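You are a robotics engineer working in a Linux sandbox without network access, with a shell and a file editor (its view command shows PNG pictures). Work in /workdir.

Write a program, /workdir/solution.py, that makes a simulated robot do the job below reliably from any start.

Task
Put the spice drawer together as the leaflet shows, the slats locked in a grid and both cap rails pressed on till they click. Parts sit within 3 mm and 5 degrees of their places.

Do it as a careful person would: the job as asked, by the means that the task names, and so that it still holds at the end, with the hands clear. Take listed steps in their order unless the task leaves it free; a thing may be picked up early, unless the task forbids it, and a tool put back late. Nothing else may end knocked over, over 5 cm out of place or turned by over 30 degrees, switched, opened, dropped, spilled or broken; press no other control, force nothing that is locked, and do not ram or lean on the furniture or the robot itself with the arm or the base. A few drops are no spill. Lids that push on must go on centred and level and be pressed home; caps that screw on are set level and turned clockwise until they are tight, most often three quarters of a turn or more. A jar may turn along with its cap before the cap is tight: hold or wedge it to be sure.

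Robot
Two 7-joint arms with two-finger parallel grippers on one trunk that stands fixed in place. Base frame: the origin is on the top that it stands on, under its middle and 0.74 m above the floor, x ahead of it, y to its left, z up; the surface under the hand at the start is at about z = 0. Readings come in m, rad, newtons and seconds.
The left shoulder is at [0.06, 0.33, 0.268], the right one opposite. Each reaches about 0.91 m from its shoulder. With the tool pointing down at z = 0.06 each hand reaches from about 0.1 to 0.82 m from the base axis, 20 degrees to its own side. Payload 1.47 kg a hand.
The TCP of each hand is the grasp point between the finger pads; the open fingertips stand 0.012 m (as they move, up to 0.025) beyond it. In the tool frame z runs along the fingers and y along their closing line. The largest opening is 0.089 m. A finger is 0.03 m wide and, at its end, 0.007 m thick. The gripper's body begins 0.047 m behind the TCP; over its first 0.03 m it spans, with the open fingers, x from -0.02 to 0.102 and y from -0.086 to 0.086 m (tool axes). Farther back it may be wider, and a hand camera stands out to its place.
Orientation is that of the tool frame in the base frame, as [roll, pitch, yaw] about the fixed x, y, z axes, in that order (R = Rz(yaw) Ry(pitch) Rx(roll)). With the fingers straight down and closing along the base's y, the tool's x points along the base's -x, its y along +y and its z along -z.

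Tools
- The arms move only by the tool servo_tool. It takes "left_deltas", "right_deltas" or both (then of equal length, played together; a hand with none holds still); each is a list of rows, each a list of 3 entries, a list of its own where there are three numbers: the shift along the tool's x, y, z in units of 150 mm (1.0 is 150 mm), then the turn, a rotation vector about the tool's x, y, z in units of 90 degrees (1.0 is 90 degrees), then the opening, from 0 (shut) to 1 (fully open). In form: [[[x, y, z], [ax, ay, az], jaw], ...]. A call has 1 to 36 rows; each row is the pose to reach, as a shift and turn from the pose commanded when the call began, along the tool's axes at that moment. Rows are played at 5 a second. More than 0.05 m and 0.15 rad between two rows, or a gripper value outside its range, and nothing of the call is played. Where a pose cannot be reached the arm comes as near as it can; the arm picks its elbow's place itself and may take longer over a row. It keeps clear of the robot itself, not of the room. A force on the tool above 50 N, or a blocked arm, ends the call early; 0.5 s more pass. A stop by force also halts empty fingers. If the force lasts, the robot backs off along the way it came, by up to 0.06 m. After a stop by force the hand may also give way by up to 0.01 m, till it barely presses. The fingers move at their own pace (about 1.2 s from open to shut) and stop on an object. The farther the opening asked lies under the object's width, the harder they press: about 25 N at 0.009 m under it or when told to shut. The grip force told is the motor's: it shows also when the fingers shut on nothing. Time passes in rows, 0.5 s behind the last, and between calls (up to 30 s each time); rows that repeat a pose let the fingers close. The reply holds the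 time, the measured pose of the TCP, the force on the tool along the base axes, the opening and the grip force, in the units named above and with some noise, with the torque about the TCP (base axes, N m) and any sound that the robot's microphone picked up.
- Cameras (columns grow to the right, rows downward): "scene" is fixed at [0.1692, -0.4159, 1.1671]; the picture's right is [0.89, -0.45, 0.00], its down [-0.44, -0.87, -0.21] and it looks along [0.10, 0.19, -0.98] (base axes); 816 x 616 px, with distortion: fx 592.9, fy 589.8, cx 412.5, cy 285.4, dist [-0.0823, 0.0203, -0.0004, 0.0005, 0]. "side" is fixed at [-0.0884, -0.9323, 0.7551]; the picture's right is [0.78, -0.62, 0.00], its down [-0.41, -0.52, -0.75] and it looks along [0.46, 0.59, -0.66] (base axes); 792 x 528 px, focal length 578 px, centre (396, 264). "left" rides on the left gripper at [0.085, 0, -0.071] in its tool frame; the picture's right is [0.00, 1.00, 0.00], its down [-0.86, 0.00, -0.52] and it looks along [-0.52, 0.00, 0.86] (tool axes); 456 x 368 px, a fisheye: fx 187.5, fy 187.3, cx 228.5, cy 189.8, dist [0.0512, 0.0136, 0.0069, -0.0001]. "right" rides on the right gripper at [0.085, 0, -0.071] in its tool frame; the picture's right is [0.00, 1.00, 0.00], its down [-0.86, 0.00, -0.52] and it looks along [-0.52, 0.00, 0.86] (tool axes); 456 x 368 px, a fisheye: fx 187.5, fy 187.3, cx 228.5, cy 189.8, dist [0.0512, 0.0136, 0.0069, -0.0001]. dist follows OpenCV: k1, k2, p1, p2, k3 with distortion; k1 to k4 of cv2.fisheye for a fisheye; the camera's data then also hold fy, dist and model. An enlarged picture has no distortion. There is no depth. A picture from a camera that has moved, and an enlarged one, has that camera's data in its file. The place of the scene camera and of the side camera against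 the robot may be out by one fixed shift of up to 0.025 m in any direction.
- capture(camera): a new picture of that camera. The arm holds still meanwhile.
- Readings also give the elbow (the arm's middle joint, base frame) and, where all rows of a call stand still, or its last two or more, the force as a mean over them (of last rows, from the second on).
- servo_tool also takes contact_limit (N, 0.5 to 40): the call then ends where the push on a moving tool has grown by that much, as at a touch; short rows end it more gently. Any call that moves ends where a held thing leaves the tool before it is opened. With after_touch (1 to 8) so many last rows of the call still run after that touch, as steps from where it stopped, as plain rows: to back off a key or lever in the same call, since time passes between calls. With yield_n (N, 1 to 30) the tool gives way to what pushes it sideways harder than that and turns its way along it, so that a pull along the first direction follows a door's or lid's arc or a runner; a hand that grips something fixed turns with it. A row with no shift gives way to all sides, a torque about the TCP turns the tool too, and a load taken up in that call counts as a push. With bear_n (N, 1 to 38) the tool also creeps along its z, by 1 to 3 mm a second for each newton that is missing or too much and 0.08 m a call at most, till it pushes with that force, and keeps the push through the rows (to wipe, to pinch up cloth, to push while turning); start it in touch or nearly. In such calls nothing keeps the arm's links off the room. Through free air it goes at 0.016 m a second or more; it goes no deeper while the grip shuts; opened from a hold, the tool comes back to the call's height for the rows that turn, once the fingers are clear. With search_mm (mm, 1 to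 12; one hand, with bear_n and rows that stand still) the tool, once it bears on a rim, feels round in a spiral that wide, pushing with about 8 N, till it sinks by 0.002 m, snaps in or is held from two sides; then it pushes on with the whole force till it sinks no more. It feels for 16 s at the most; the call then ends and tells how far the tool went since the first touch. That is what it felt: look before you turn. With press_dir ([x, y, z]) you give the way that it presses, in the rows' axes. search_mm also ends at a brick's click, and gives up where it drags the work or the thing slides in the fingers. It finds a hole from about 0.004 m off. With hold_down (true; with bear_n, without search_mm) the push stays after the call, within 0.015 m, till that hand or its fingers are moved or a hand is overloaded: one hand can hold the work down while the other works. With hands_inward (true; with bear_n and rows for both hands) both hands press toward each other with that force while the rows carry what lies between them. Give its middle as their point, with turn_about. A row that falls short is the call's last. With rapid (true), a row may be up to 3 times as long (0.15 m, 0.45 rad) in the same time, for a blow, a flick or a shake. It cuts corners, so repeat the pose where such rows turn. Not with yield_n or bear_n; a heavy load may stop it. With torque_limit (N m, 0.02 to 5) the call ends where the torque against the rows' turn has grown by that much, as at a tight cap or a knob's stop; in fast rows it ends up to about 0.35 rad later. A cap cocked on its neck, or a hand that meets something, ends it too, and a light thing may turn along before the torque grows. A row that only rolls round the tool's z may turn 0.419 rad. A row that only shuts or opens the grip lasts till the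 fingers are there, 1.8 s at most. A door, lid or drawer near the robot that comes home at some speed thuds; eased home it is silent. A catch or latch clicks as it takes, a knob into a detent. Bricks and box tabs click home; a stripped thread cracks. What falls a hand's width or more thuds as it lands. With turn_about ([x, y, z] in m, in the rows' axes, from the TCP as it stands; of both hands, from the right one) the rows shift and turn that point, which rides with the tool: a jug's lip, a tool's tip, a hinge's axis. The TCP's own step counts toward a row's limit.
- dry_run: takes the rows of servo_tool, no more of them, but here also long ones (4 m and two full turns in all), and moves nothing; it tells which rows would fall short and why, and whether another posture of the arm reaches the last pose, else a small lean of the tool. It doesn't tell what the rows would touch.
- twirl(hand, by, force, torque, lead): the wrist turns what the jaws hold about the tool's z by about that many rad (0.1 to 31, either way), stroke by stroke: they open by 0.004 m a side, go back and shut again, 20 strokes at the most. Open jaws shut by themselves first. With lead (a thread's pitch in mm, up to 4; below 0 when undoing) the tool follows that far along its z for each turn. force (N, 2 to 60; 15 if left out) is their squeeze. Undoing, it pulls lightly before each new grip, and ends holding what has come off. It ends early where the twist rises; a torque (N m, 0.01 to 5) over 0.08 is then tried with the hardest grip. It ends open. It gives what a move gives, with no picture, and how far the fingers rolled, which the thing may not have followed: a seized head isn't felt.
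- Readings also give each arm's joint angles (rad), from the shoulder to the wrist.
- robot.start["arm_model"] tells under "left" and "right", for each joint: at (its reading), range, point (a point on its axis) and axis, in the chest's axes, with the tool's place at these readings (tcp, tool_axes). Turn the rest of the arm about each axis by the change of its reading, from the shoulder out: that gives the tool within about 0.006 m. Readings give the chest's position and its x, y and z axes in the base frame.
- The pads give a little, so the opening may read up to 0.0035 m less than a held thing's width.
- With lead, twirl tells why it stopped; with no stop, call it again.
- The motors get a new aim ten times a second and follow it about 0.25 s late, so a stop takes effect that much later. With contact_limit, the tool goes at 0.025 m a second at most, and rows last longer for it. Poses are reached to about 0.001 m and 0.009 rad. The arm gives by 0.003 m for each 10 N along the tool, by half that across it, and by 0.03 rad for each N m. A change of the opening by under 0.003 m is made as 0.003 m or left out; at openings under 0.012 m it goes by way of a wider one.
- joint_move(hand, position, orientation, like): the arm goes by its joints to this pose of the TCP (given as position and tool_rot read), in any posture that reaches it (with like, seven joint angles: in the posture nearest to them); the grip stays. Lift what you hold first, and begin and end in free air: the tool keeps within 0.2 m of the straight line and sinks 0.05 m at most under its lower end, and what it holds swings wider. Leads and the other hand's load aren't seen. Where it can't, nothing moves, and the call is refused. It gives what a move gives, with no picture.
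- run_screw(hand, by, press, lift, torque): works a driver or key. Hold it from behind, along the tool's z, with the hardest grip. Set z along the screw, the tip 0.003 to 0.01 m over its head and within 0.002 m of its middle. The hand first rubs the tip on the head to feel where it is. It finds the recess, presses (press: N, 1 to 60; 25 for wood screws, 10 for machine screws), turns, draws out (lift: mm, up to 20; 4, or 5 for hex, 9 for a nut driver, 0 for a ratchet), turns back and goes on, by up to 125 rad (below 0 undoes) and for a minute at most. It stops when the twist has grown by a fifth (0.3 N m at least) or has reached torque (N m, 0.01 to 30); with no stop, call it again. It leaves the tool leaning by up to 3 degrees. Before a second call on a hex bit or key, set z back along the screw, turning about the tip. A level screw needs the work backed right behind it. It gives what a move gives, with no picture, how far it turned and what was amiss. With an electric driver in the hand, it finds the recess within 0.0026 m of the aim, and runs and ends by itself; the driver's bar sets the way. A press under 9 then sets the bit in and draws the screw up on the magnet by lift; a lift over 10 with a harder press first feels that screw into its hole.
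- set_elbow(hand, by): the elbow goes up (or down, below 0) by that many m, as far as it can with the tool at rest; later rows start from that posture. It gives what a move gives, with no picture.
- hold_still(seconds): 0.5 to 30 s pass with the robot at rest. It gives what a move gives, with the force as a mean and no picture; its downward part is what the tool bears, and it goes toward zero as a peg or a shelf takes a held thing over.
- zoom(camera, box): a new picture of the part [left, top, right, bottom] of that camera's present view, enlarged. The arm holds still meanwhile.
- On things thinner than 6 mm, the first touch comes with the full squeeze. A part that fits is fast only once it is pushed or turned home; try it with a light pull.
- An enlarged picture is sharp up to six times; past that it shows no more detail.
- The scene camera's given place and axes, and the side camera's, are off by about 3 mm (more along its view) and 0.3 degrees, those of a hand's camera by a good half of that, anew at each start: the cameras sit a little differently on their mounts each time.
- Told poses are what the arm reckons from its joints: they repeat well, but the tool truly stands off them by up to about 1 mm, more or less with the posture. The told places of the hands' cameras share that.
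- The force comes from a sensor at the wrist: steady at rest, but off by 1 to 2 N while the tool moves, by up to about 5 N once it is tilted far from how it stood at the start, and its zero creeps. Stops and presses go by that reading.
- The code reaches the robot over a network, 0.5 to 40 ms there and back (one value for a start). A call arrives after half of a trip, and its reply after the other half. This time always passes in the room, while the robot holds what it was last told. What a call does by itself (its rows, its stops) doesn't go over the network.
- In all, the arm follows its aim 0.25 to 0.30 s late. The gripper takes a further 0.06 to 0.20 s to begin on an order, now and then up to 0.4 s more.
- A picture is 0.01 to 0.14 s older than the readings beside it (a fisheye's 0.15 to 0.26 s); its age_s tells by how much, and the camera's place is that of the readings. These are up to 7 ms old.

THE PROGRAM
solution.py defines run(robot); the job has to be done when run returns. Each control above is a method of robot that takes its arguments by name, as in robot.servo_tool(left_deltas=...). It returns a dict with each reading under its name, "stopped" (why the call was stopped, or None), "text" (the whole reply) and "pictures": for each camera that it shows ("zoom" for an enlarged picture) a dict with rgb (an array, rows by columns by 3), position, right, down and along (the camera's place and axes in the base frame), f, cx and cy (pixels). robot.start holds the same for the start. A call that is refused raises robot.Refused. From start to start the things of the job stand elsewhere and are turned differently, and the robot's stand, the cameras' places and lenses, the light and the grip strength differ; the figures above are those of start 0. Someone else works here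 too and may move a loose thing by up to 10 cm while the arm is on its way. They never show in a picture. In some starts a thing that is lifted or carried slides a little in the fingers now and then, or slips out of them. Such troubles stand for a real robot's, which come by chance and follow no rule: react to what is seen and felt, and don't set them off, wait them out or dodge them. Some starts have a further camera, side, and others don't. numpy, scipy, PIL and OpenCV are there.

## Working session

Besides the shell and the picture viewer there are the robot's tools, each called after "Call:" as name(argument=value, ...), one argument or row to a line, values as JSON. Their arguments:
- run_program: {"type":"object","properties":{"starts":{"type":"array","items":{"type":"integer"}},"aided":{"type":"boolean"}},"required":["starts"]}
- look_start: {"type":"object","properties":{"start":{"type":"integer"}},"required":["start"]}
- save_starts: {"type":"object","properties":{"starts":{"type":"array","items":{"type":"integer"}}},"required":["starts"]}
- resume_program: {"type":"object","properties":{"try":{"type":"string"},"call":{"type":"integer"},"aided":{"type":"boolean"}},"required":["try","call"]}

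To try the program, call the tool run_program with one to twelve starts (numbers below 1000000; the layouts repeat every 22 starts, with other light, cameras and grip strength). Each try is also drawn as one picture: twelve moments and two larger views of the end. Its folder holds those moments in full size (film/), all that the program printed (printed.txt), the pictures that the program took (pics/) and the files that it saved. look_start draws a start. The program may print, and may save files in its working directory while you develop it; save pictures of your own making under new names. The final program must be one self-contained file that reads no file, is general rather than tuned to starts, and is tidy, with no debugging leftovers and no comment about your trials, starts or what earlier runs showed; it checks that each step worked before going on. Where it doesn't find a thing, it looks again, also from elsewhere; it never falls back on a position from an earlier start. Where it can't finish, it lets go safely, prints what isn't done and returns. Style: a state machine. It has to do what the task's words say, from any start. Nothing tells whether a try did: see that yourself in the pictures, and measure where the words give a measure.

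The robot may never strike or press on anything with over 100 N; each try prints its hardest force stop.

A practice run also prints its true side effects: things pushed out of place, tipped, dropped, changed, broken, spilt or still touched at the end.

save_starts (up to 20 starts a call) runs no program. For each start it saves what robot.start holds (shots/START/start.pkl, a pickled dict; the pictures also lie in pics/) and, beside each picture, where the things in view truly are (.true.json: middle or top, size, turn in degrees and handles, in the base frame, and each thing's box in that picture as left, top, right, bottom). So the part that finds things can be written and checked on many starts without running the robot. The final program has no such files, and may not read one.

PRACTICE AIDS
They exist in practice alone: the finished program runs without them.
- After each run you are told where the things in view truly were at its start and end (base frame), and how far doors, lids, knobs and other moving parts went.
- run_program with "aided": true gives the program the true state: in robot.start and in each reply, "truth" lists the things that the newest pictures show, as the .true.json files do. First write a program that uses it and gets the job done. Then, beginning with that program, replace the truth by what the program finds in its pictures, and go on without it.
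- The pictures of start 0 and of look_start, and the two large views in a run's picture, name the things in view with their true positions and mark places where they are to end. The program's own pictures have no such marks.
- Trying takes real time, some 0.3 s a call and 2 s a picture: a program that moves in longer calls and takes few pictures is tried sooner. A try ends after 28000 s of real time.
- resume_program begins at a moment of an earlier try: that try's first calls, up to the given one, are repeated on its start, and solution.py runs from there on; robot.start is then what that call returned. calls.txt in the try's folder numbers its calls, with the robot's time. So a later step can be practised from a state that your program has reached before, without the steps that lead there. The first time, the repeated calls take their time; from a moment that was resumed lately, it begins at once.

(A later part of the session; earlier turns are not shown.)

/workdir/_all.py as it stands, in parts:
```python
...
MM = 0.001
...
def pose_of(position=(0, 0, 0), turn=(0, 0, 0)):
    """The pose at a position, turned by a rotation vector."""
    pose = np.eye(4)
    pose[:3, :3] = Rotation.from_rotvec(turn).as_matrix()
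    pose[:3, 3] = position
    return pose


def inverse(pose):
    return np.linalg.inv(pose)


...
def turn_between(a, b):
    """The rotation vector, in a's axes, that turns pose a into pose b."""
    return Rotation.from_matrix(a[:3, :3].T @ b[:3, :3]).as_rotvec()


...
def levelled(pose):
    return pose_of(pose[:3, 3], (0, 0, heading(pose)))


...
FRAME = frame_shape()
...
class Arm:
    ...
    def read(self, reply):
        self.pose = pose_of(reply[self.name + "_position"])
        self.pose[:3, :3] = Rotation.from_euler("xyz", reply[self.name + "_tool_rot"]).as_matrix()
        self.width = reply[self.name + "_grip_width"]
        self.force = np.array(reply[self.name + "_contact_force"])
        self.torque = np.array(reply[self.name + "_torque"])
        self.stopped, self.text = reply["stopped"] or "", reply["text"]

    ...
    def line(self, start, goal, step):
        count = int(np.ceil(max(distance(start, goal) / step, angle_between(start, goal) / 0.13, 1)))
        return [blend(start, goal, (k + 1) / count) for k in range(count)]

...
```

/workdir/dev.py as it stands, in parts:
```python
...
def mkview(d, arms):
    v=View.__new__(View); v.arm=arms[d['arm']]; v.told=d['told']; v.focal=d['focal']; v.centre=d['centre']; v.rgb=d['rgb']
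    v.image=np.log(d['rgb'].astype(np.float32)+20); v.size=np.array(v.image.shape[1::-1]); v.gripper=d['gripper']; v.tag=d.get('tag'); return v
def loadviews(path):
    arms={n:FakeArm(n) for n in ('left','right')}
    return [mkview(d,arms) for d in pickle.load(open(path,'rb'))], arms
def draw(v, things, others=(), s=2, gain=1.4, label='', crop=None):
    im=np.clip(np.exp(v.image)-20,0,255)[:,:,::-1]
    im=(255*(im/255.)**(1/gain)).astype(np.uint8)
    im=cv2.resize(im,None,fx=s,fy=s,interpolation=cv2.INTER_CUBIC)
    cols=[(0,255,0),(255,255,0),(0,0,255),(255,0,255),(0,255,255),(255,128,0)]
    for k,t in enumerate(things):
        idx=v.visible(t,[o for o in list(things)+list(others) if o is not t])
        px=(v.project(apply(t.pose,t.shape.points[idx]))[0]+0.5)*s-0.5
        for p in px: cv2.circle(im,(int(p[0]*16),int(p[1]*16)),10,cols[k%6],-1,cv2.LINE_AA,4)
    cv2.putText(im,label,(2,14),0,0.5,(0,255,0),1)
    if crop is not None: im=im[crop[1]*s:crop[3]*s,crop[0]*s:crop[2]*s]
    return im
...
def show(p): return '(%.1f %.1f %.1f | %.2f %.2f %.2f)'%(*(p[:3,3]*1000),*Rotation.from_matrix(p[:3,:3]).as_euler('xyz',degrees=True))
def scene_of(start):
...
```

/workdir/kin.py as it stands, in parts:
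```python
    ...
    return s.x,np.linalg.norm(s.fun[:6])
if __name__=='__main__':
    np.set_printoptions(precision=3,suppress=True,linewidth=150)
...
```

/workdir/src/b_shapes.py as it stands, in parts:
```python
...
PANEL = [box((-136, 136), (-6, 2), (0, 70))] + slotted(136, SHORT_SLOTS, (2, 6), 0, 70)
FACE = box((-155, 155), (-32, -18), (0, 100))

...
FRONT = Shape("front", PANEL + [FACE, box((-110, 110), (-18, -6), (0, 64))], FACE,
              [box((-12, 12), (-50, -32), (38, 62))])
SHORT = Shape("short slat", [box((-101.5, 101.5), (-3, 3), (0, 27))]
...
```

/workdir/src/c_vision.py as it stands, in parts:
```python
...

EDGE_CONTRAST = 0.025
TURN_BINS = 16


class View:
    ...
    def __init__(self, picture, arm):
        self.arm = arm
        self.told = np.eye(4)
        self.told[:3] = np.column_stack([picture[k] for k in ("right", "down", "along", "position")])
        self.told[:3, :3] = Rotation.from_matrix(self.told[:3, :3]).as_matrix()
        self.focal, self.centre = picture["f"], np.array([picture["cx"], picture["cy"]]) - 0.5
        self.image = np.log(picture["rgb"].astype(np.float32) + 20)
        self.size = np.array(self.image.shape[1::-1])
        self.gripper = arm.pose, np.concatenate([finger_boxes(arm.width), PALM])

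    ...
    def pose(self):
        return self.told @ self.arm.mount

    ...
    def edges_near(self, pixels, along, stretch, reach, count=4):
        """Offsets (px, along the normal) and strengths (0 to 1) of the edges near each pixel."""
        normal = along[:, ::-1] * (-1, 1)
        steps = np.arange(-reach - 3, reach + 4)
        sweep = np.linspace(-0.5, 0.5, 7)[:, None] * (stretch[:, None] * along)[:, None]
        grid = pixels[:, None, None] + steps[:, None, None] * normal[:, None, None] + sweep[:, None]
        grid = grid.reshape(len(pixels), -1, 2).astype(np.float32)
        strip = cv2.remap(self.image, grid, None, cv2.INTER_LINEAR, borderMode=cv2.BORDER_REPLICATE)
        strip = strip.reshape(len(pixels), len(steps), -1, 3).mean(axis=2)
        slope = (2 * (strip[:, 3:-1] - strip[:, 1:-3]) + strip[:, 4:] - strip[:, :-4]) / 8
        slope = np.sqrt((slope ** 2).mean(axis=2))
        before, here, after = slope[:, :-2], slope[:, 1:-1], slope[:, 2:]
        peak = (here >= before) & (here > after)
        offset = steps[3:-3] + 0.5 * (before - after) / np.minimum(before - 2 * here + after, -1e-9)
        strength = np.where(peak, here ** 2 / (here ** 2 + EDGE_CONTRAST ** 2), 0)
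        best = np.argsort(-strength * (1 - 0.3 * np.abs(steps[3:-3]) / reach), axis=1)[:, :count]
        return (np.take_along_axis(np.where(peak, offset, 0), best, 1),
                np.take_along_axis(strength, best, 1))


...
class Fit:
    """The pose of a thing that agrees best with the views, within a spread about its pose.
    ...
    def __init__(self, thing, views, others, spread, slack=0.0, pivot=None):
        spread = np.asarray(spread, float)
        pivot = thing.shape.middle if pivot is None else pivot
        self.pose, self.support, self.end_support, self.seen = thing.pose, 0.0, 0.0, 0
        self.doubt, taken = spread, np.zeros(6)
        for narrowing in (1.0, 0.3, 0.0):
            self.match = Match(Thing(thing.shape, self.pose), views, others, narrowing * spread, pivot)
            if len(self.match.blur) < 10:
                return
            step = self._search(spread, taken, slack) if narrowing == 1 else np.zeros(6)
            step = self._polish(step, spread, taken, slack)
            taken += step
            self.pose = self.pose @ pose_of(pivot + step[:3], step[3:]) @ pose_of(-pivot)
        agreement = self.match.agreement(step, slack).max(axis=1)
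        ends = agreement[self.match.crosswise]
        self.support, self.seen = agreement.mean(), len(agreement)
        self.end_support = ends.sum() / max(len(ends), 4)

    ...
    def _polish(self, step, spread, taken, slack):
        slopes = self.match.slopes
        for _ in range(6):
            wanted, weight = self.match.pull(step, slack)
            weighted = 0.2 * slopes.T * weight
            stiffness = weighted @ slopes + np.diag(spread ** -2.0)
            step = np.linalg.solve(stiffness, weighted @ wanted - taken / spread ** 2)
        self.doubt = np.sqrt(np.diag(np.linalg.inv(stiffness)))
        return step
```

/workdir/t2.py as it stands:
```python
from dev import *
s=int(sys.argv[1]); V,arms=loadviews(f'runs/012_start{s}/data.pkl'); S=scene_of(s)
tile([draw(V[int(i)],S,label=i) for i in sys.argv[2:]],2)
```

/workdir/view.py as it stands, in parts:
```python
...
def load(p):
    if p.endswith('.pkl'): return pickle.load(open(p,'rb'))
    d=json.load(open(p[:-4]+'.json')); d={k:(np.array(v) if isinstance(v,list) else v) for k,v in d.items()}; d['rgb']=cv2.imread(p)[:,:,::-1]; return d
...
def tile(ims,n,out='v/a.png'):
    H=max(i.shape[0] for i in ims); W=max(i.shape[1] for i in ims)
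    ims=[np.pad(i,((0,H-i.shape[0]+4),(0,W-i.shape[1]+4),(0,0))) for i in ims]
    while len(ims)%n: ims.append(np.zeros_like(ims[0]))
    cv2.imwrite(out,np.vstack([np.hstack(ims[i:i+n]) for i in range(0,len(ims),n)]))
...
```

View /workdir/v/a.png

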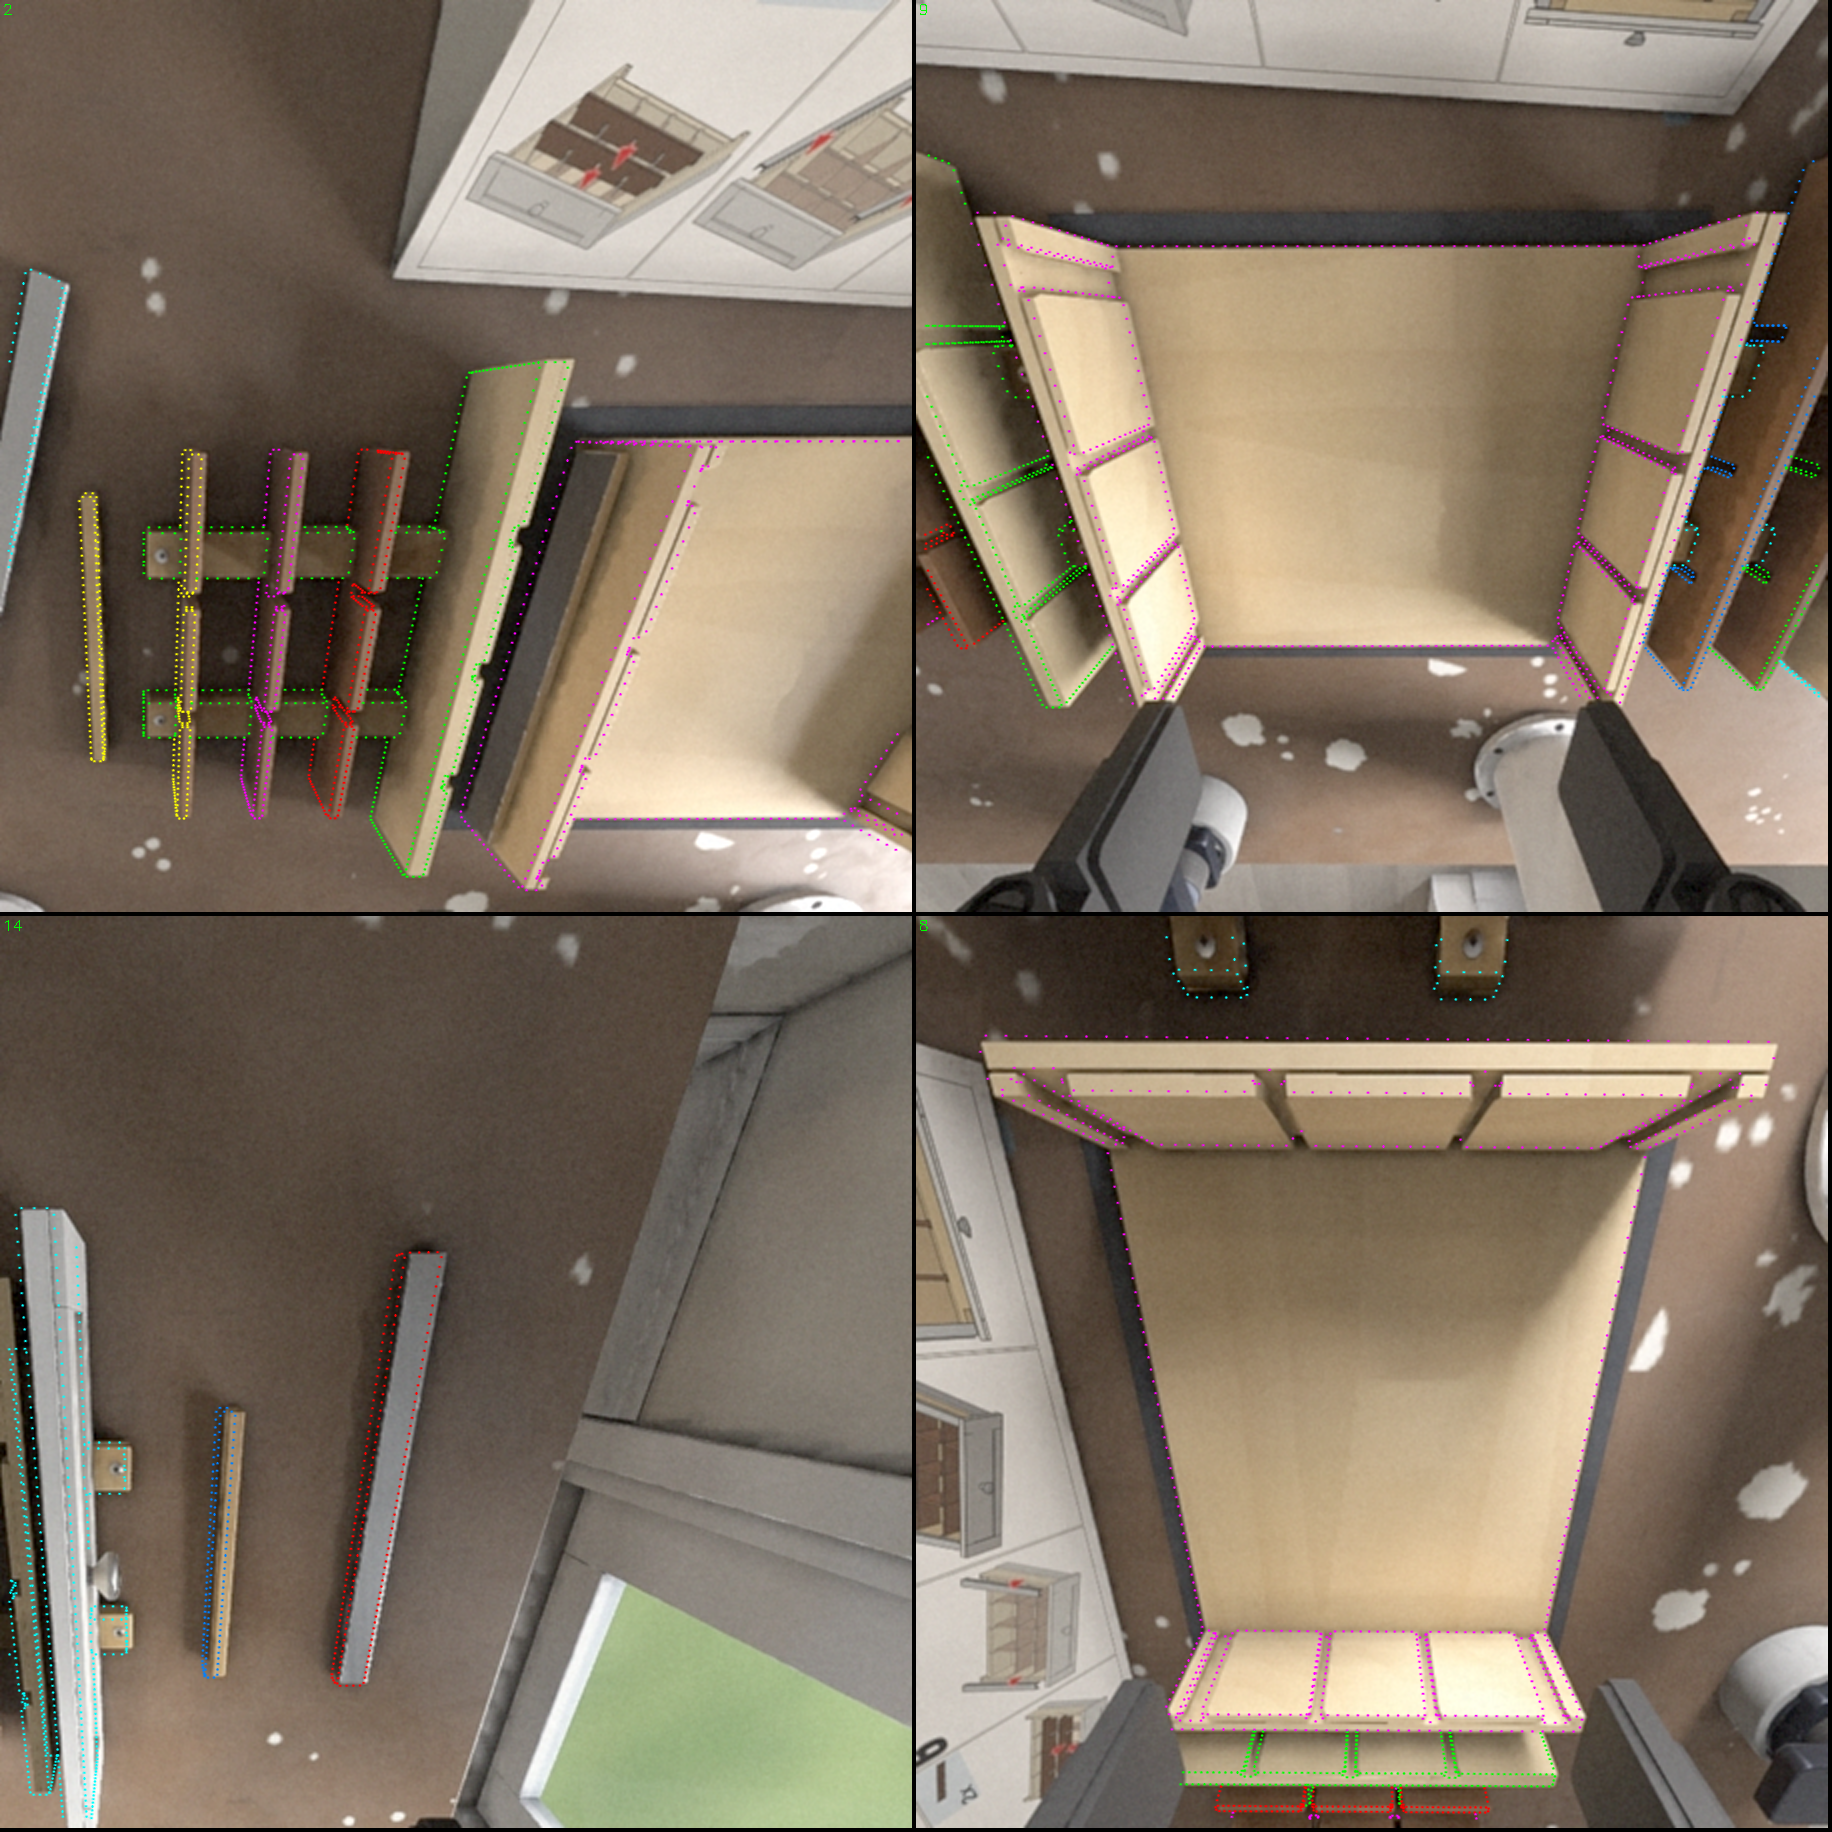

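```bash
cd /workdir && cat > t3.py <<'EOF'
from dev import *
def transport(pose):
    """How a small shift and turn in a pose's own axes reads in the axes that the pose is given in."""
    turn=pose[:3,:3]
    return np.block([[turn, np.cross(pose[:3,3], turn.T).T],[np.zeros((3,3)),turn]])
MOUNT=np.array([1.7*MM]*3+[0.003]*3)
def calibrate(frame, views, others, log=False):
    arms=list(dict.fromkeys(v.arm for v in views))
    stand=np.array([5*MM,5*MM,0.3*MM,0.001,0.001,0.02])
    wobble=np.array([0.3*MM]*3+[0.001]*3)
    for spread in (np.array([3*MM]*3+[0.006]*3), np.array([1*MM]*3+[0.003]*3)):
        pivot=frame.shape.middle; at=frame.pose@pose_of(pivot)
        prior=np.concatenate([stand]+[MOUNT]*len(arms))**-2.0
        H=np.diag(prior); g=-prior*np.concatenate([[0,0,frame.pose[2,3]],[0,0,0]]+[np.r_[a.mount[:3,3],turn_between(np.eye(4),a.mount)] for a in arms])
        for v in views:
            f=Fit(frame,[v],others,spread)
            got=f.pose@pose_of(pivot); step=np.r_[(inverse(at)@got)[:3,3],turn_between(at,got)]
            A=transport(inverse(at)@v.pose)
            J=np.zeros((6,len(prior))); J[:,:6]=np.eye(6); k=6+6*arms.index(v.arm); J[:,k:k+6]=-A
            W=np.linalg.inv(f.cov+A@np.diag(wobble**2)@A.T)
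            H+=J.T@W@J; g+=J.T@W@step
            if log: print(v.arm.name,round(f.support,2),f.seen,step*1000,f.doubt*1000)
        x=np.linalg.solve(H,g).reshape(-1,6)
        frame.pose=levelled(at@pose_of(x[0,:3],x[0,3:])@pose_of(-pivot))
        for a,d in zip(arms,x[1:]): a.mount=a.mount@pose_of(d[:3],d[3:])
    return np.sqrt(np.diag(np.linalg.inv(H))).reshape(-1,6)
if __name__=='__main__':
  for s in (0,3,8,16,19,21):
    V,arms=loadviews(f'runs/012_start{s}/data.pkl'); S=scene_of(s)
    fr=[t for t in S if t.shape is FRAME][0]; others=[t for t in S if t is not fr]
    fr.pose=pose_of((0.002,-0.001,0))@fr.pose
    t0=time.time()
    sd=calibrate(fr,[v for v in V if v.tag=='calib'],others,s==0)
    print(s,show(fr.pose),show(arms['left'].mount),show(arms['right'].mount),round(time.time()-t0,1))
    if s==0: print(sd*1000)
    pickle.dump({n:a.mount for n,a in arms.items()},open(f'runs/012_start{s}/mounts.pkl','wb'))
EOF
python - <<'EOF'
import re
p='/workdir/src/c_vision.py'; s=open(p).read()
s=s.replace("        self.doubt = np.sqrt(np.diag(np.linalg.inv(stiffness)))\n","        self.cov = np.linalg.inv(stiffness)\n        self.doubt = np.sqrt(np.diag(self.cov))\n")
s=s.replace("self.doubt, taken = spread, np.zeros(6)","self.doubt, self.cov, taken = spread, np.diag(spread ** 2), np.zeros(6)")
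open(p,'w').write(s)
EOF
python t3.py
```

```text
left 0.74 659 [-3.1416  1.7877 -0.0456  1.2063  1.0006  3.8039] [0.1223 0.0761 0.2158 1.7931 1.7791 0.5511]
left 0.71 717 [-2.4534 -0.883  -0.4118 -4.2417 -0.2114  2.554 ] [0.0896 0.1445 0.1811 2.4181 1.6735 0.6133]
left 0.75 658 [ 0.4064  0.0534 -0.2144 -4.0989 -5.5266  3.0606] [0.119  0.0747 0.2168 1.7882 1.7726 0.5389]
left 0.72 742 [-1.0478  3.2055  0.1409  2.5327 -1.6823  2.8339] [0.1035 0.145  0.2072 2.4794 1.8767 0.6734]
right 0.74 661 [-3.1239  1.1466 -1.8843  1.6964 -1.195   1.1299] [0.1224 0.0756 0.2155 1.7952 1.7773 0.5498]
right 0.74 718 [-1.1785 -1.2815 -1.6951 -2.3298 -0.7327  0.1841] [0.088  0.1421 0.1799 2.3934 1.6624 0.6016]
right 0.76 661 [ 1.3612  0.5124 -1.9041 -3.1919 -5.0159  0.6234] [0.1182 0.0739 0.2137 1.7933 1.7565 0.5332]
right 0.76 744 [ 0.4667  3.1325 -1.5172  2.0985 -4.0972  1.2362] [0.0989 0.1427 0.2059 2.4523 1.8304 0.6567]
left 0.74 658 [-0.1892 -0.0829  0.0498 -0.2231 -1.2227  0.7604] [0.119  0.0747 0.2066 1.5813 1.5947 0.5445]
left 0.71 717 [-0.4271  0.0259 -0.291  -1.1442 -1.3519 -0.3803] [0.0889 0.1303 0.1784 1.9753 1.5069 0.5963]
left 0.75 658 [-0.3482  0.0513 -0.0677 -1.8266 -1.9979  0.0667] [0.1161 0.0734 0.2077 1.5859 1.5713 0.5318]
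left 0.72 743 [-0.2881  0.1846  0.2196 -0.0045 -0.6437 -0.0297] [0.1019 0.1322 0.2011 2.0068 1.6482 0.6527]
right 0.75 658 [ 0.3199 -0.1604 -0.1728  0.2674 -1.9803  0.1727] [0.1193 0.0742 0.206  1.5865 1.5863 0.543 ]
right 0.74 714 [ 0.2775  0.0871  0.006  -0.3492 -1.6199 -0.5664] [0.0875 0.129  0.1772 1.9721 1.4989 0.5868]
right 0.76 658 [ 0.1487 -0.0488 -0.1802 -1.3088 -2.2473 -0.1441] [0.1156 0.0727 0.2057 1.588  1.5741 0.5271]
right 0.76 741 [ 0.4676  0.141   0.165   0.4804 -1.63    0.4169] [0.0979 0.1305 0.2016 1.9938 1.6218 0.6378]
0 (315.9 -180.1 -0.1 | 0.00 0.00 0.09) (-0.8 -0.3 -0.4 | 0.11 -0.21 -0.03) (-1.8 1.0 -1.5 | 0.09 -0.08 -0.11) 6.1
[[0.1448 0.1442 0.2912 0.5786 0.5498 2.1244]
 [0.3426 0.3119 0.3019 0.8853 1.3586 1.8876]
 [0.3419 0.3111 0.3019 0.8825 1.357  1.8877]]
3 (315.2 -180.0 0.1 | 0.00 0.00 0.01) (-0.8 0.6 2.7 | -0.04 0.06 0.10) (-0.5 -2.2 -0.3 | 0.12 0.01 -0.04) 6.3
8 (315.0 -180.0 -0.0 | 0.00 0.00 -0.06) (0.2 0.4 1.7 | 0.23 -0.14 -0.05) (-0.2 0.2 -2.4 | -0.03 0.04 -0.01) 7.6
16 (314.6 -180.1 0.2 | 0.00 0.00 -0.09) (-1.1 -0.2 5.5 | 0.14 -0.02 -0.12) (0.5 0.0 0.4 | 0.13 0.02 0.13) 5.6
19 (315.7 -181.2 -0.1 | 0.00 0.00 0.00) (-0.4 -0.7 -3.5 | -0.11 -0.10 0.02) (1.0 0.1 0.0 | -0.07 0.07 -0.06) 5.5
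21 (314.2 -179.8 0.1 | 0.00 0.00 0.17) (0.4 -0.2 3.9 | 0.01 0.16 -0.17) (-1.2 0.0 -1.2 | -0.13 0.02 0.30) 5.7
```

```bash
cd /workdir && cat > t2.py <<'EOF'
from dev import *
s=int(sys.argv[1]); V,arms=loadviews(f'runs/012_start{s}/data.pkl'); S=scene_of(s)
for n,m in pickle.load(open(f'runs/012_start{s}/mounts.pkl','rb')).items(): arms[n].mount=m
for t in S:
    f=Fit(t,V,[o for o in S if o is not t],[2*MM,2*MM,1*MM,0.005,0.005,0.01])
    print(t.shape.name,show(t.pose),show(f.pose),round(f.support,2),round(f.end_support,2),f.seen); t.pose=f.pose
tile([draw(V[8],S,s=5,crop=(20,40,220,140)),draw(V[2],S,s=5,crop=(30,170,230,270)),draw(V[14],S,s=5,crop=(0,130,200,330)),draw(V[16],S,s=5,crop=(20,190,220,390))],2)
EOF
python t2.py 8
```

```text
back panel (330.0 25.0 5.0 | 0.00 0.00 180.00) (330.2 25.6 5.1 | -0.46 0.09 179.99) 0.63 0.62 3732
front (330.0 -477.0 5.0 | 0.00 0.00 0.00) (329.6 -477.6 3.8 | -0.81 -0.11 0.01) 0.59 0.61 3690
short slat (330.0 78.0 5.0 | 0.00 0.00 0.00) (330.3 78.2 4.4 | 0.31 -0.16 -0.05) 0.6 0.54 1998
short slat (330.0 126.0 5.0 | 0.00 0.00 0.00) (330.4 126.0 5.0 | -0.10 -0.14 -0.10) 0.59 0.59 1506
short slat (330.0 174.0 5.0 | 0.00 0.00 0.00) (330.1 174.0 5.0 | 0.31 0.07 -0.03) 0.55 0.57 1510
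long slat (330.0 -385.0 5.0 | 0.00 0.00 0.00) (329.9 -385.1 3.8 | 0.18 -0.03 -0.01) 0.7 0.58 2816
long slat (330.0 -433.0 5.0 | 0.00 0.00 0.00) (330.0 -433.4 3.7 | -0.11 0.00 -0.05) 0.7 0.59 2341
cap rail (350.0 315.0 0.0 | 0.00 0.00 -179.00) (350.0 314.4 -0.9 | -0.11 -0.03 -178.63) 0.55 0.74 1125
cap rail (337.0 -668.0 0.0 | 0.00 0.00 31.00) (336.3 -668.3 -2.3 | -0.20 0.06 30.70) 0.78 0.76 1050
frame (315.0 -180.0 0.0 | 0.00 0.00 0.00) (315.2 -179.9 -0.2 | 0.03 -0.06 -0.07) 0.67 0.64 9956
batten (330.0 229.0 0.0 | 0.00 0.00 0.00) (330.2 229.9 0.1 | 0.32 0.06 -0.07) 0.71 0.53 679
batten (330.0 -588.0 0.0 | 0.00 0.00 0.00) (329.4 -590.5 -1.0 | -0.06 -0.07 -0.07) 0.73 0.75 618
rack (330.0 98.0 0.0 | 0.00 0.00 90.00) (329.8 98.2 -2.0 | 0.01 -0.05 90.01) 0.53 0.44 1245
rack (330.0 -446.0 0.0 | 0.00 0.00 90.00) (330.3 -447.2 -3.9 | 0.05 0.08 89.99) 0.48 0.44 955
```

View /workdir/v/a.png

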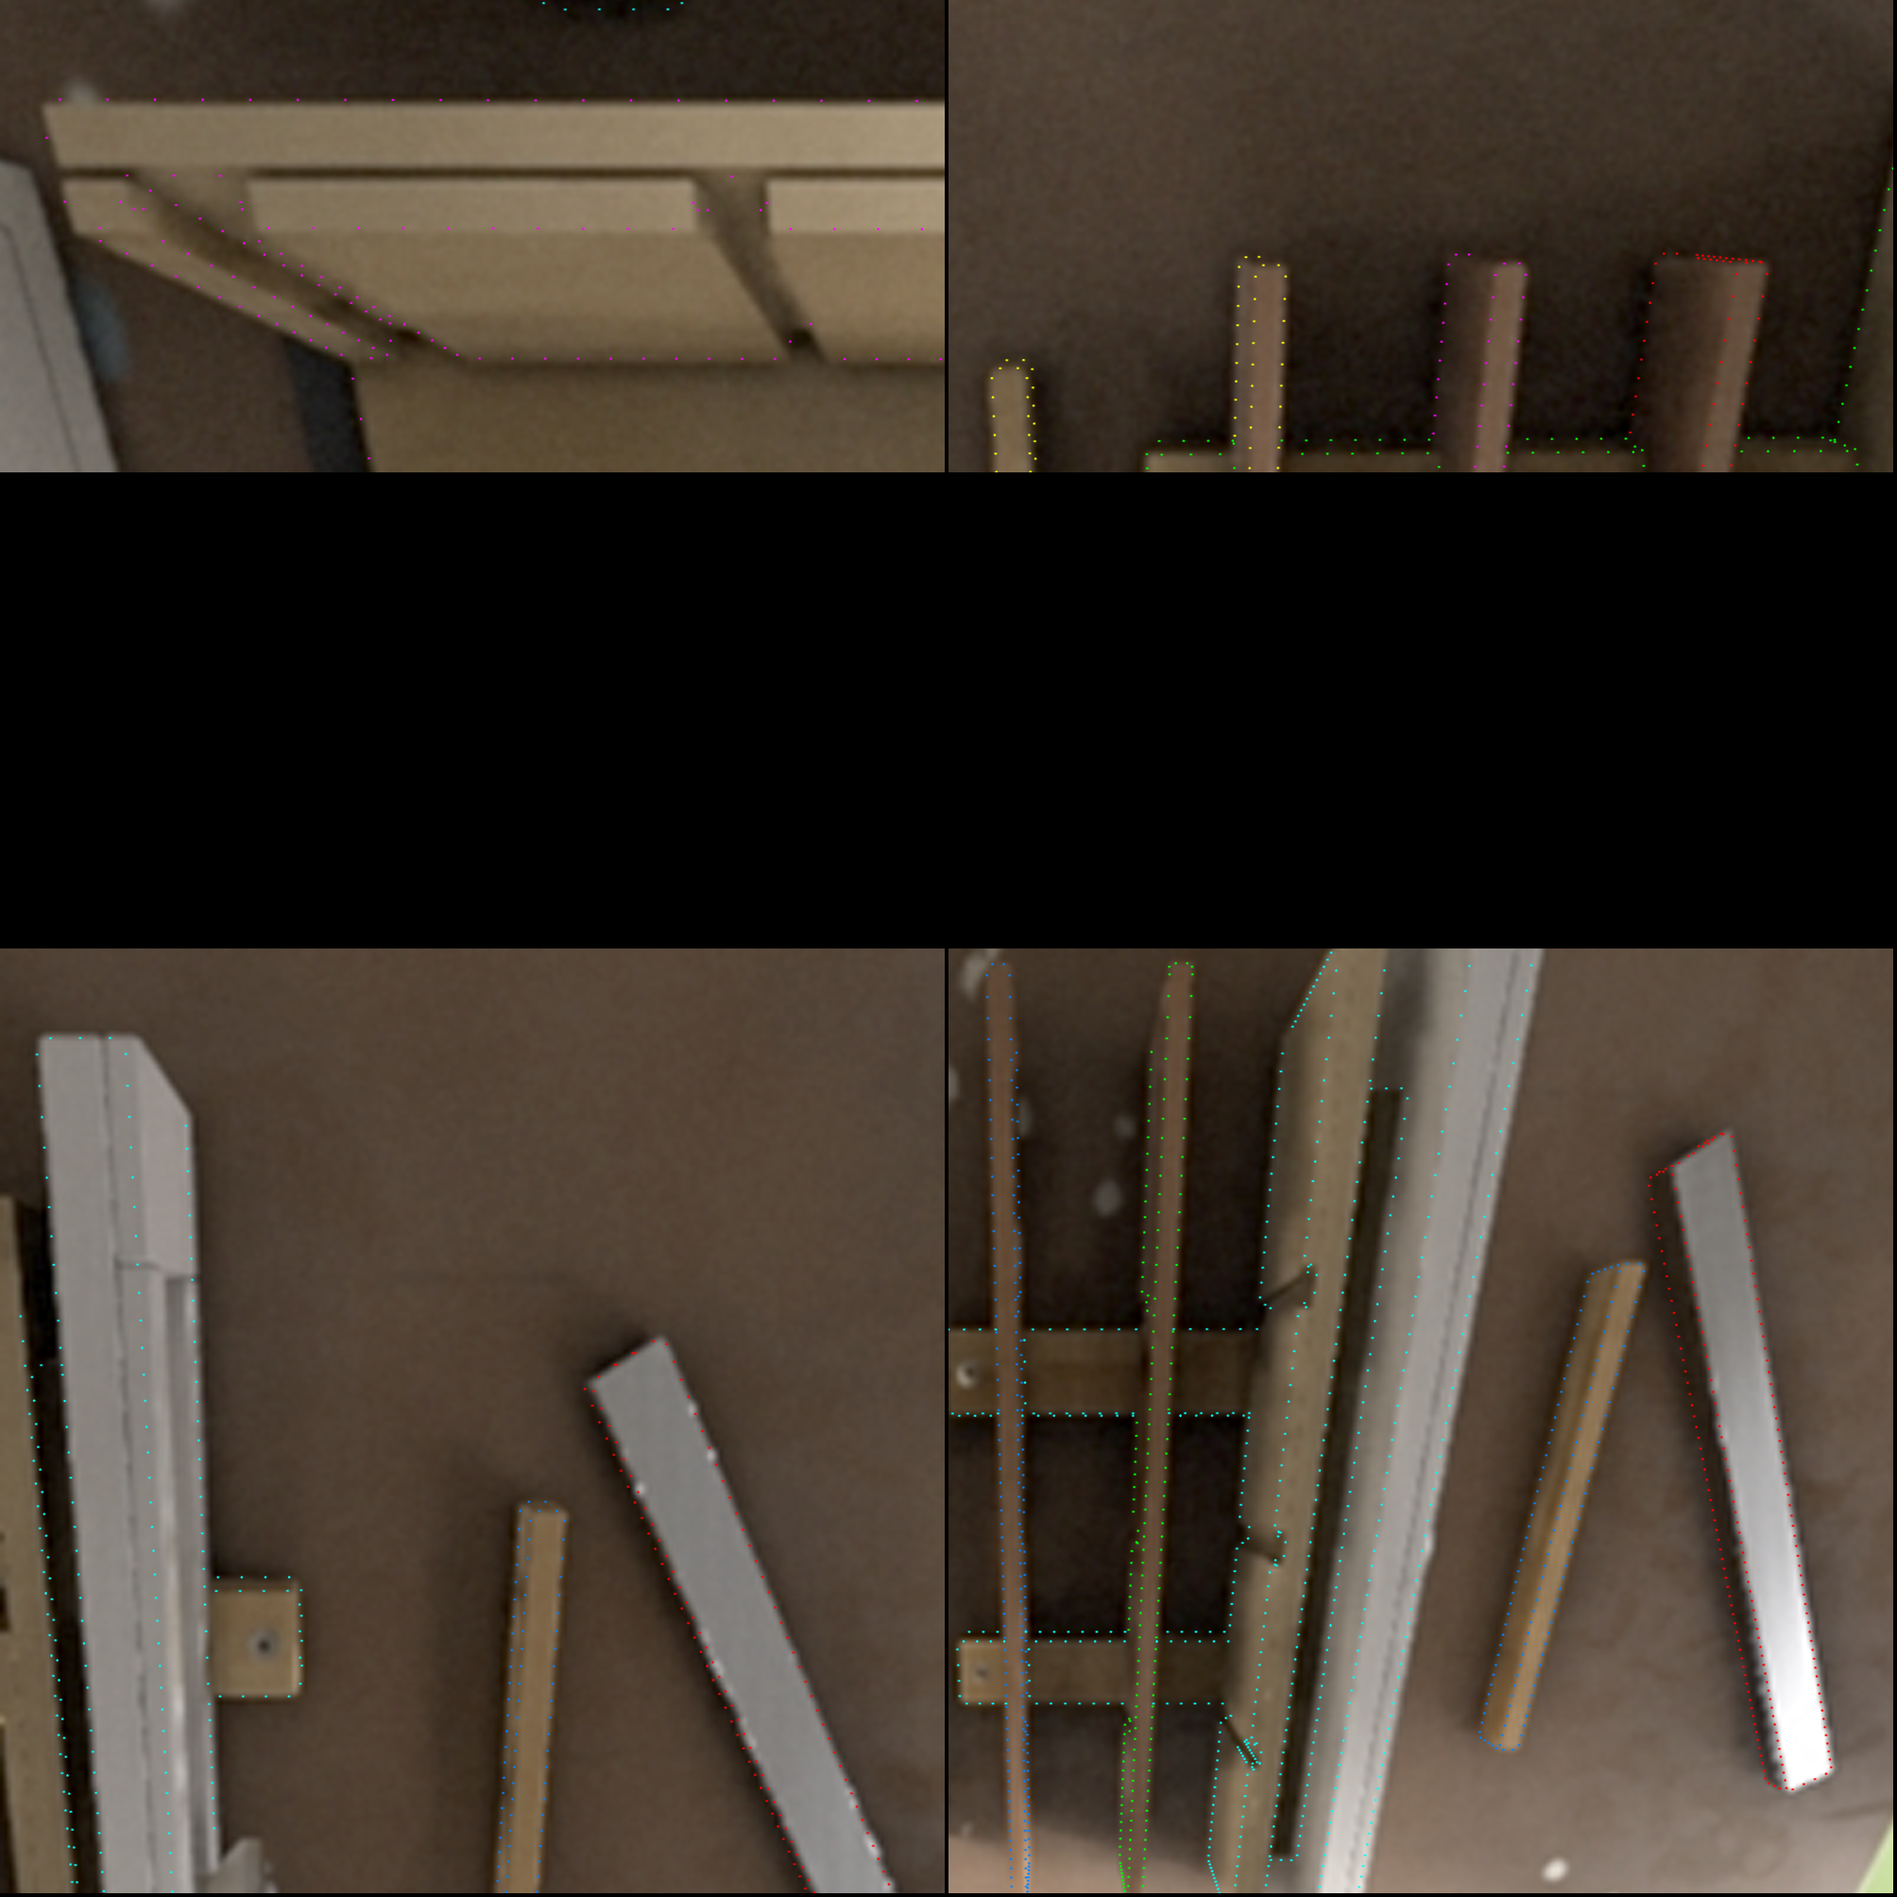

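```bash
cd /workdir && python - <<'EOF'
p='/workdir/src/c_vision.py'; s=open(p).read()
s=s.replace('''np.log(picture["rgb"].astype(np.float32) + 20)''','''picture["rgb"].astype(np.float32)''')
s=s.replace('''        strength = np.where(peak, here ** 2 / (here ** 2 + EDGE_CONTRAST ** 2), 0)
''','''        faint = EDGE_CONTRAST * (strip[:, 3:-3].mean(axis=2) + DARK)
        strength = np.where(peak, here ** 2 / (here ** 2 + faint ** 2), 0)
''')
s=s.replace("EDGE_CONTRAST = 0.025\n","EDGE_CONTRAST = 0.02\nDARK = 30\n")
open(p,'w').write(s)
p='/workdir/dev.py'; s=open(p).read()
s=s.replace("v.image=np.log(d['rgb'].astype(np.float32)+20)","v.image=d['rgb'].astype(np.float32)").replace("np.clip(np.exp(v.image)-20,0,255)","v.image")
open(p,'w').write(s)
p='/workdir/src/b_shapes.py'; s=open(p).read()
s=s.replace("(-32, -18), (0, 100)","(-34, -18), (0, 100)").replace("(-50, -32), (38, 62)","(-50, -34), (38, 62)")
open(p,'w').write(s)
EOF
python t3.py | tail -9; python t2.py 8; python t2.py 19
cat > t4.py <<'EOF'
from dev import *
ims=[]
for s,i in ((0,2),(3,14),(16,0),(19,16),(21,3),(8,18)):
    V,arms=loadviews(f'runs/012_start{s}/data.pkl'); v=V[i]
    g=np.log(v.image+30)
    lsd=cv2.createLineSegmentDetector(cv2.LSD_REFINE_STD,0.8,0.6,1.0)
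    im=draw(v,[],s=1.4)
    t0=time.time()
    for ch,col in ((g.mean(2),(0,255,0)),):
        L=lsd.detect(np.clip((ch-np.log(30))*112,0,255).astype(np.uint8))[0][:,0]
        for l in L:
            if np.hypot(*(l[:2]-l[2:]))>7: cv2.line(im,tuple(((l[:2]+.5)*1.4*16).astype(int)),tuple(((l[2:]+.5)*1.4*16).astype(int)),col,1,cv2.LINE_AA,4)
    print(len(L),time.time()-t0)
    ims.append(im)
tile(ims,3)
EOF
python t4.py
```

```text
0 (315.9 -180.1 -0.1 | 0.00 0.00 0.09) (-0.8 -0.2 -0.6 | 0.10 -0.21 -0.03) (-1.8 1.1 -1.6 | 0.09 -0.08 -0.10) 7.7
[[0.1448 0.1441 0.2912 0.578  0.5489 2.1242]
 [0.3416 0.3113 0.3016 0.8833 1.3572 1.887 ]
 [0.3417 0.3107 0.3018 0.8816 1.3566 1.8876]]
3 (315.2 -179.9 0.1 | 0.00 0.00 0.01) (-0.8 0.6 2.5 | -0.05 0.06 0.10) (-0.4 -2.2 -0.4 | 0.11 0.00 -0.05) 7.5
8 (315.0 -180.0 -0.0 | 0.00 0.00 -0.06) (0.2 0.4 1.4 | 0.22 -0.13 -0.05) (-0.2 0.2 -2.6 | -0.03 0.04 -0.01) 6.2
16 (314.6 -180.1 0.1 | 0.00 0.00 -0.09) (-1.0 -0.1 5.3 | 0.14 -0.03 -0.12) (0.5 0.1 0.3 | 0.13 0.02 0.13) 5.4
19 (315.7 -181.1 -0.1 | 0.00 0.00 0.00) (-0.4 -0.6 -3.5 | -0.10 -0.10 0.03) (1.0 0.1 -0.1 | -0.08 0.07 -0.06) 5.1
21 (314.2 -179.8 0.1 | 0.00 0.00 0.17) (0.4 -0.3 3.9 | 0.00 0.16 -0.17) (-1.3 0.1 -1.4 | -0.13 0.03 0.30) 5.0
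back panel (330.0 25.0 5.0 | 0.00 0.00 180.00) (330.2 25.6 5.1 | -0.47 0.09 -180.00) 0.64 0.62 3724
front (330.0 -477.0 5.0 | 0.00 0.00 0.00) (329.6 -476.6 4.0 | -0.31 -0.04 -0.02) 0.68 0.65 3699
short slat (330.0 78.0 5.0 | 0.00 0.00 0.00) (330.2 78.1 4.6 | 0.22 -0.13 -0.03) 0.63 0.54 1997
short slat (330.0 126.0 5.0 | 0.00 0.00 0.00) (330.3 125.9 5.1 | -0.10 -0.09 -0.09) 0.59 0.58 1505
short slat (330.0 174.0 5.0 | 0.00 0.00 0.00) (330.1 173.8 5.0 | 0.12 0.03 -0.00) 0.57 0.58 1510
long slat (330.0 -385.0 5.0 | 0.00 0.00 0.00) (329.8 -385.1 4.0 | 0.22 -0.02 -0.01) 0.72 0.58 2816
long slat (330.0 -433.0 5.0 | 0.00 0.00 0.00) (330.0 -433.4 3.9 | -0.13 0.02 -0.06) 0.71 0.59 2336
cap rail (350.0 315.0 0.0 | 0.00 0.00 -179.00) (350.0 314.1 -0.5 | -0.09 -0.10 -178.45) 0.6 0.67 1124
cap rail (337.0 -668.0 0.0 | 0.00 0.00 31.00) (336.2 -668.3 -2.0 | 0.03 0.05 30.69) 0.78 0.74 1046
frame (315.0 -180.0 0.0 | 0.00 0.00 0.00) (315.1 -179.9 -0.1 | 0.04 -0.07 -0.07) 0.69 0.66 9956
batten (330.0 229.0 0.0 | 0.00 0.00 0.00) (330.1 229.9 0.3 | 0.30 0.02 -0.06) 0.75 0.51 709
batten (330.0 -588.0 0.0 | 0.00 0.00 0.00) (329.4 -590.6 -0.9 | -0.11 -0.06 -0.09) 0.75 0.75 617
rack (330.0 98.0 0.0 | 0.00 0.00 90.00) (329.9 98.2 -1.8 | -0.04 -0.08 90.01) 0.52 0.41 1228
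rack (330.0 -446.0 0.0 | 0.00 0.00 90.00) (330.3 -447.0 -3.5 | 0.04 0.03 89.92) 0.46 0.39 915
back panel (330.0 25.0 5.0 | 0.00 0.00 180.00) (330.8 23.5 3.5 | 0.27 -0.08 179.79) 0.61 0.64 3650
front (330.0 -477.0 5.0 | 0.00 0.00 0.00) (330.0 -478.8 4.5 | -0.58 -0.21 -0.02) 0.59 0.51 3767
short slat (330.0 78.0 5.0 | 0.00 0.00 0.00) (330.9 77.2 3.7 | 0.12 -0.10 -0.14) 0.54 0.5 2017
short slat (330.0 126.0 5.0 | 0.00 0.00 0.00) (331.1 125.0 4.5 | 0.08 -0.19 -0.22) 0.57 0.57 1544
short slat (330.0 174.0 5.0 | 0.00 0.00 0.00) (330.9 173.0 4.5 | 0.21 -0.03 -0.08) 0.54 0.53 1531
long slat (330.0 -385.0 5.0 | 0.00 0.00 0.00) (329.8 -386.9 3.7 | 0.46 -0.03 -0.03) 0.61 0.5 2806
long slat (330.0 -433.0 5.0 | 0.00 0.00 0.00) (330.1 -435.3 4.1 | 0.13 -0.03 -0.07) 0.6 0.48 2374
cap rail (345.0 309.0 0.0 | 0.00 0.00 -38.00) (345.5 307.9 -1.1 | 0.12 0.05 -37.97) 0.67 0.58 1148
cap rail (415.0 -616.0 0.0 | 0.00 0.00 32.00) (415.1 -617.8 0.3 | 0.04 0.00 31.62) 0.77 0.59 927
frame (315.0 -180.0 0.0 | 0.00 0.00 0.00) (315.8 -181.4 -0.3 | -0.19 -0.13 -0.07) 0.55 0.6 9981
batten (330.0 229.0 0.0 | 0.00 0.00 0.00) (330.6 229.1 -0.1 | 0.15 -0.07 -0.20) 0.69 0.57 706
batten (330.0 -588.0 0.0 | 0.00 0.00 0.00) (330.2 -592.7 0.4 | -0.20 -0.11 -0.07) 0.76 0.66 617
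rack (330.0 98.0 0.0 | 0.00 0.00 90.00) (330.3 97.1 -1.4 | -0.09 -0.02 90.05) 0.5 0.4 1294
rack (330.0 -446.0 0.0 | 0.00 0.00 90.00) (330.5 -446.2 -5.0 | -0.11 0.12 89.78) 0.46 0.37 881
539 0.0784914493560791
239 0.04308366775512695
553 0.050589799880981445
297 0.04172205924987793
202 0.03186535835266113
599 0.06865215301513672
```

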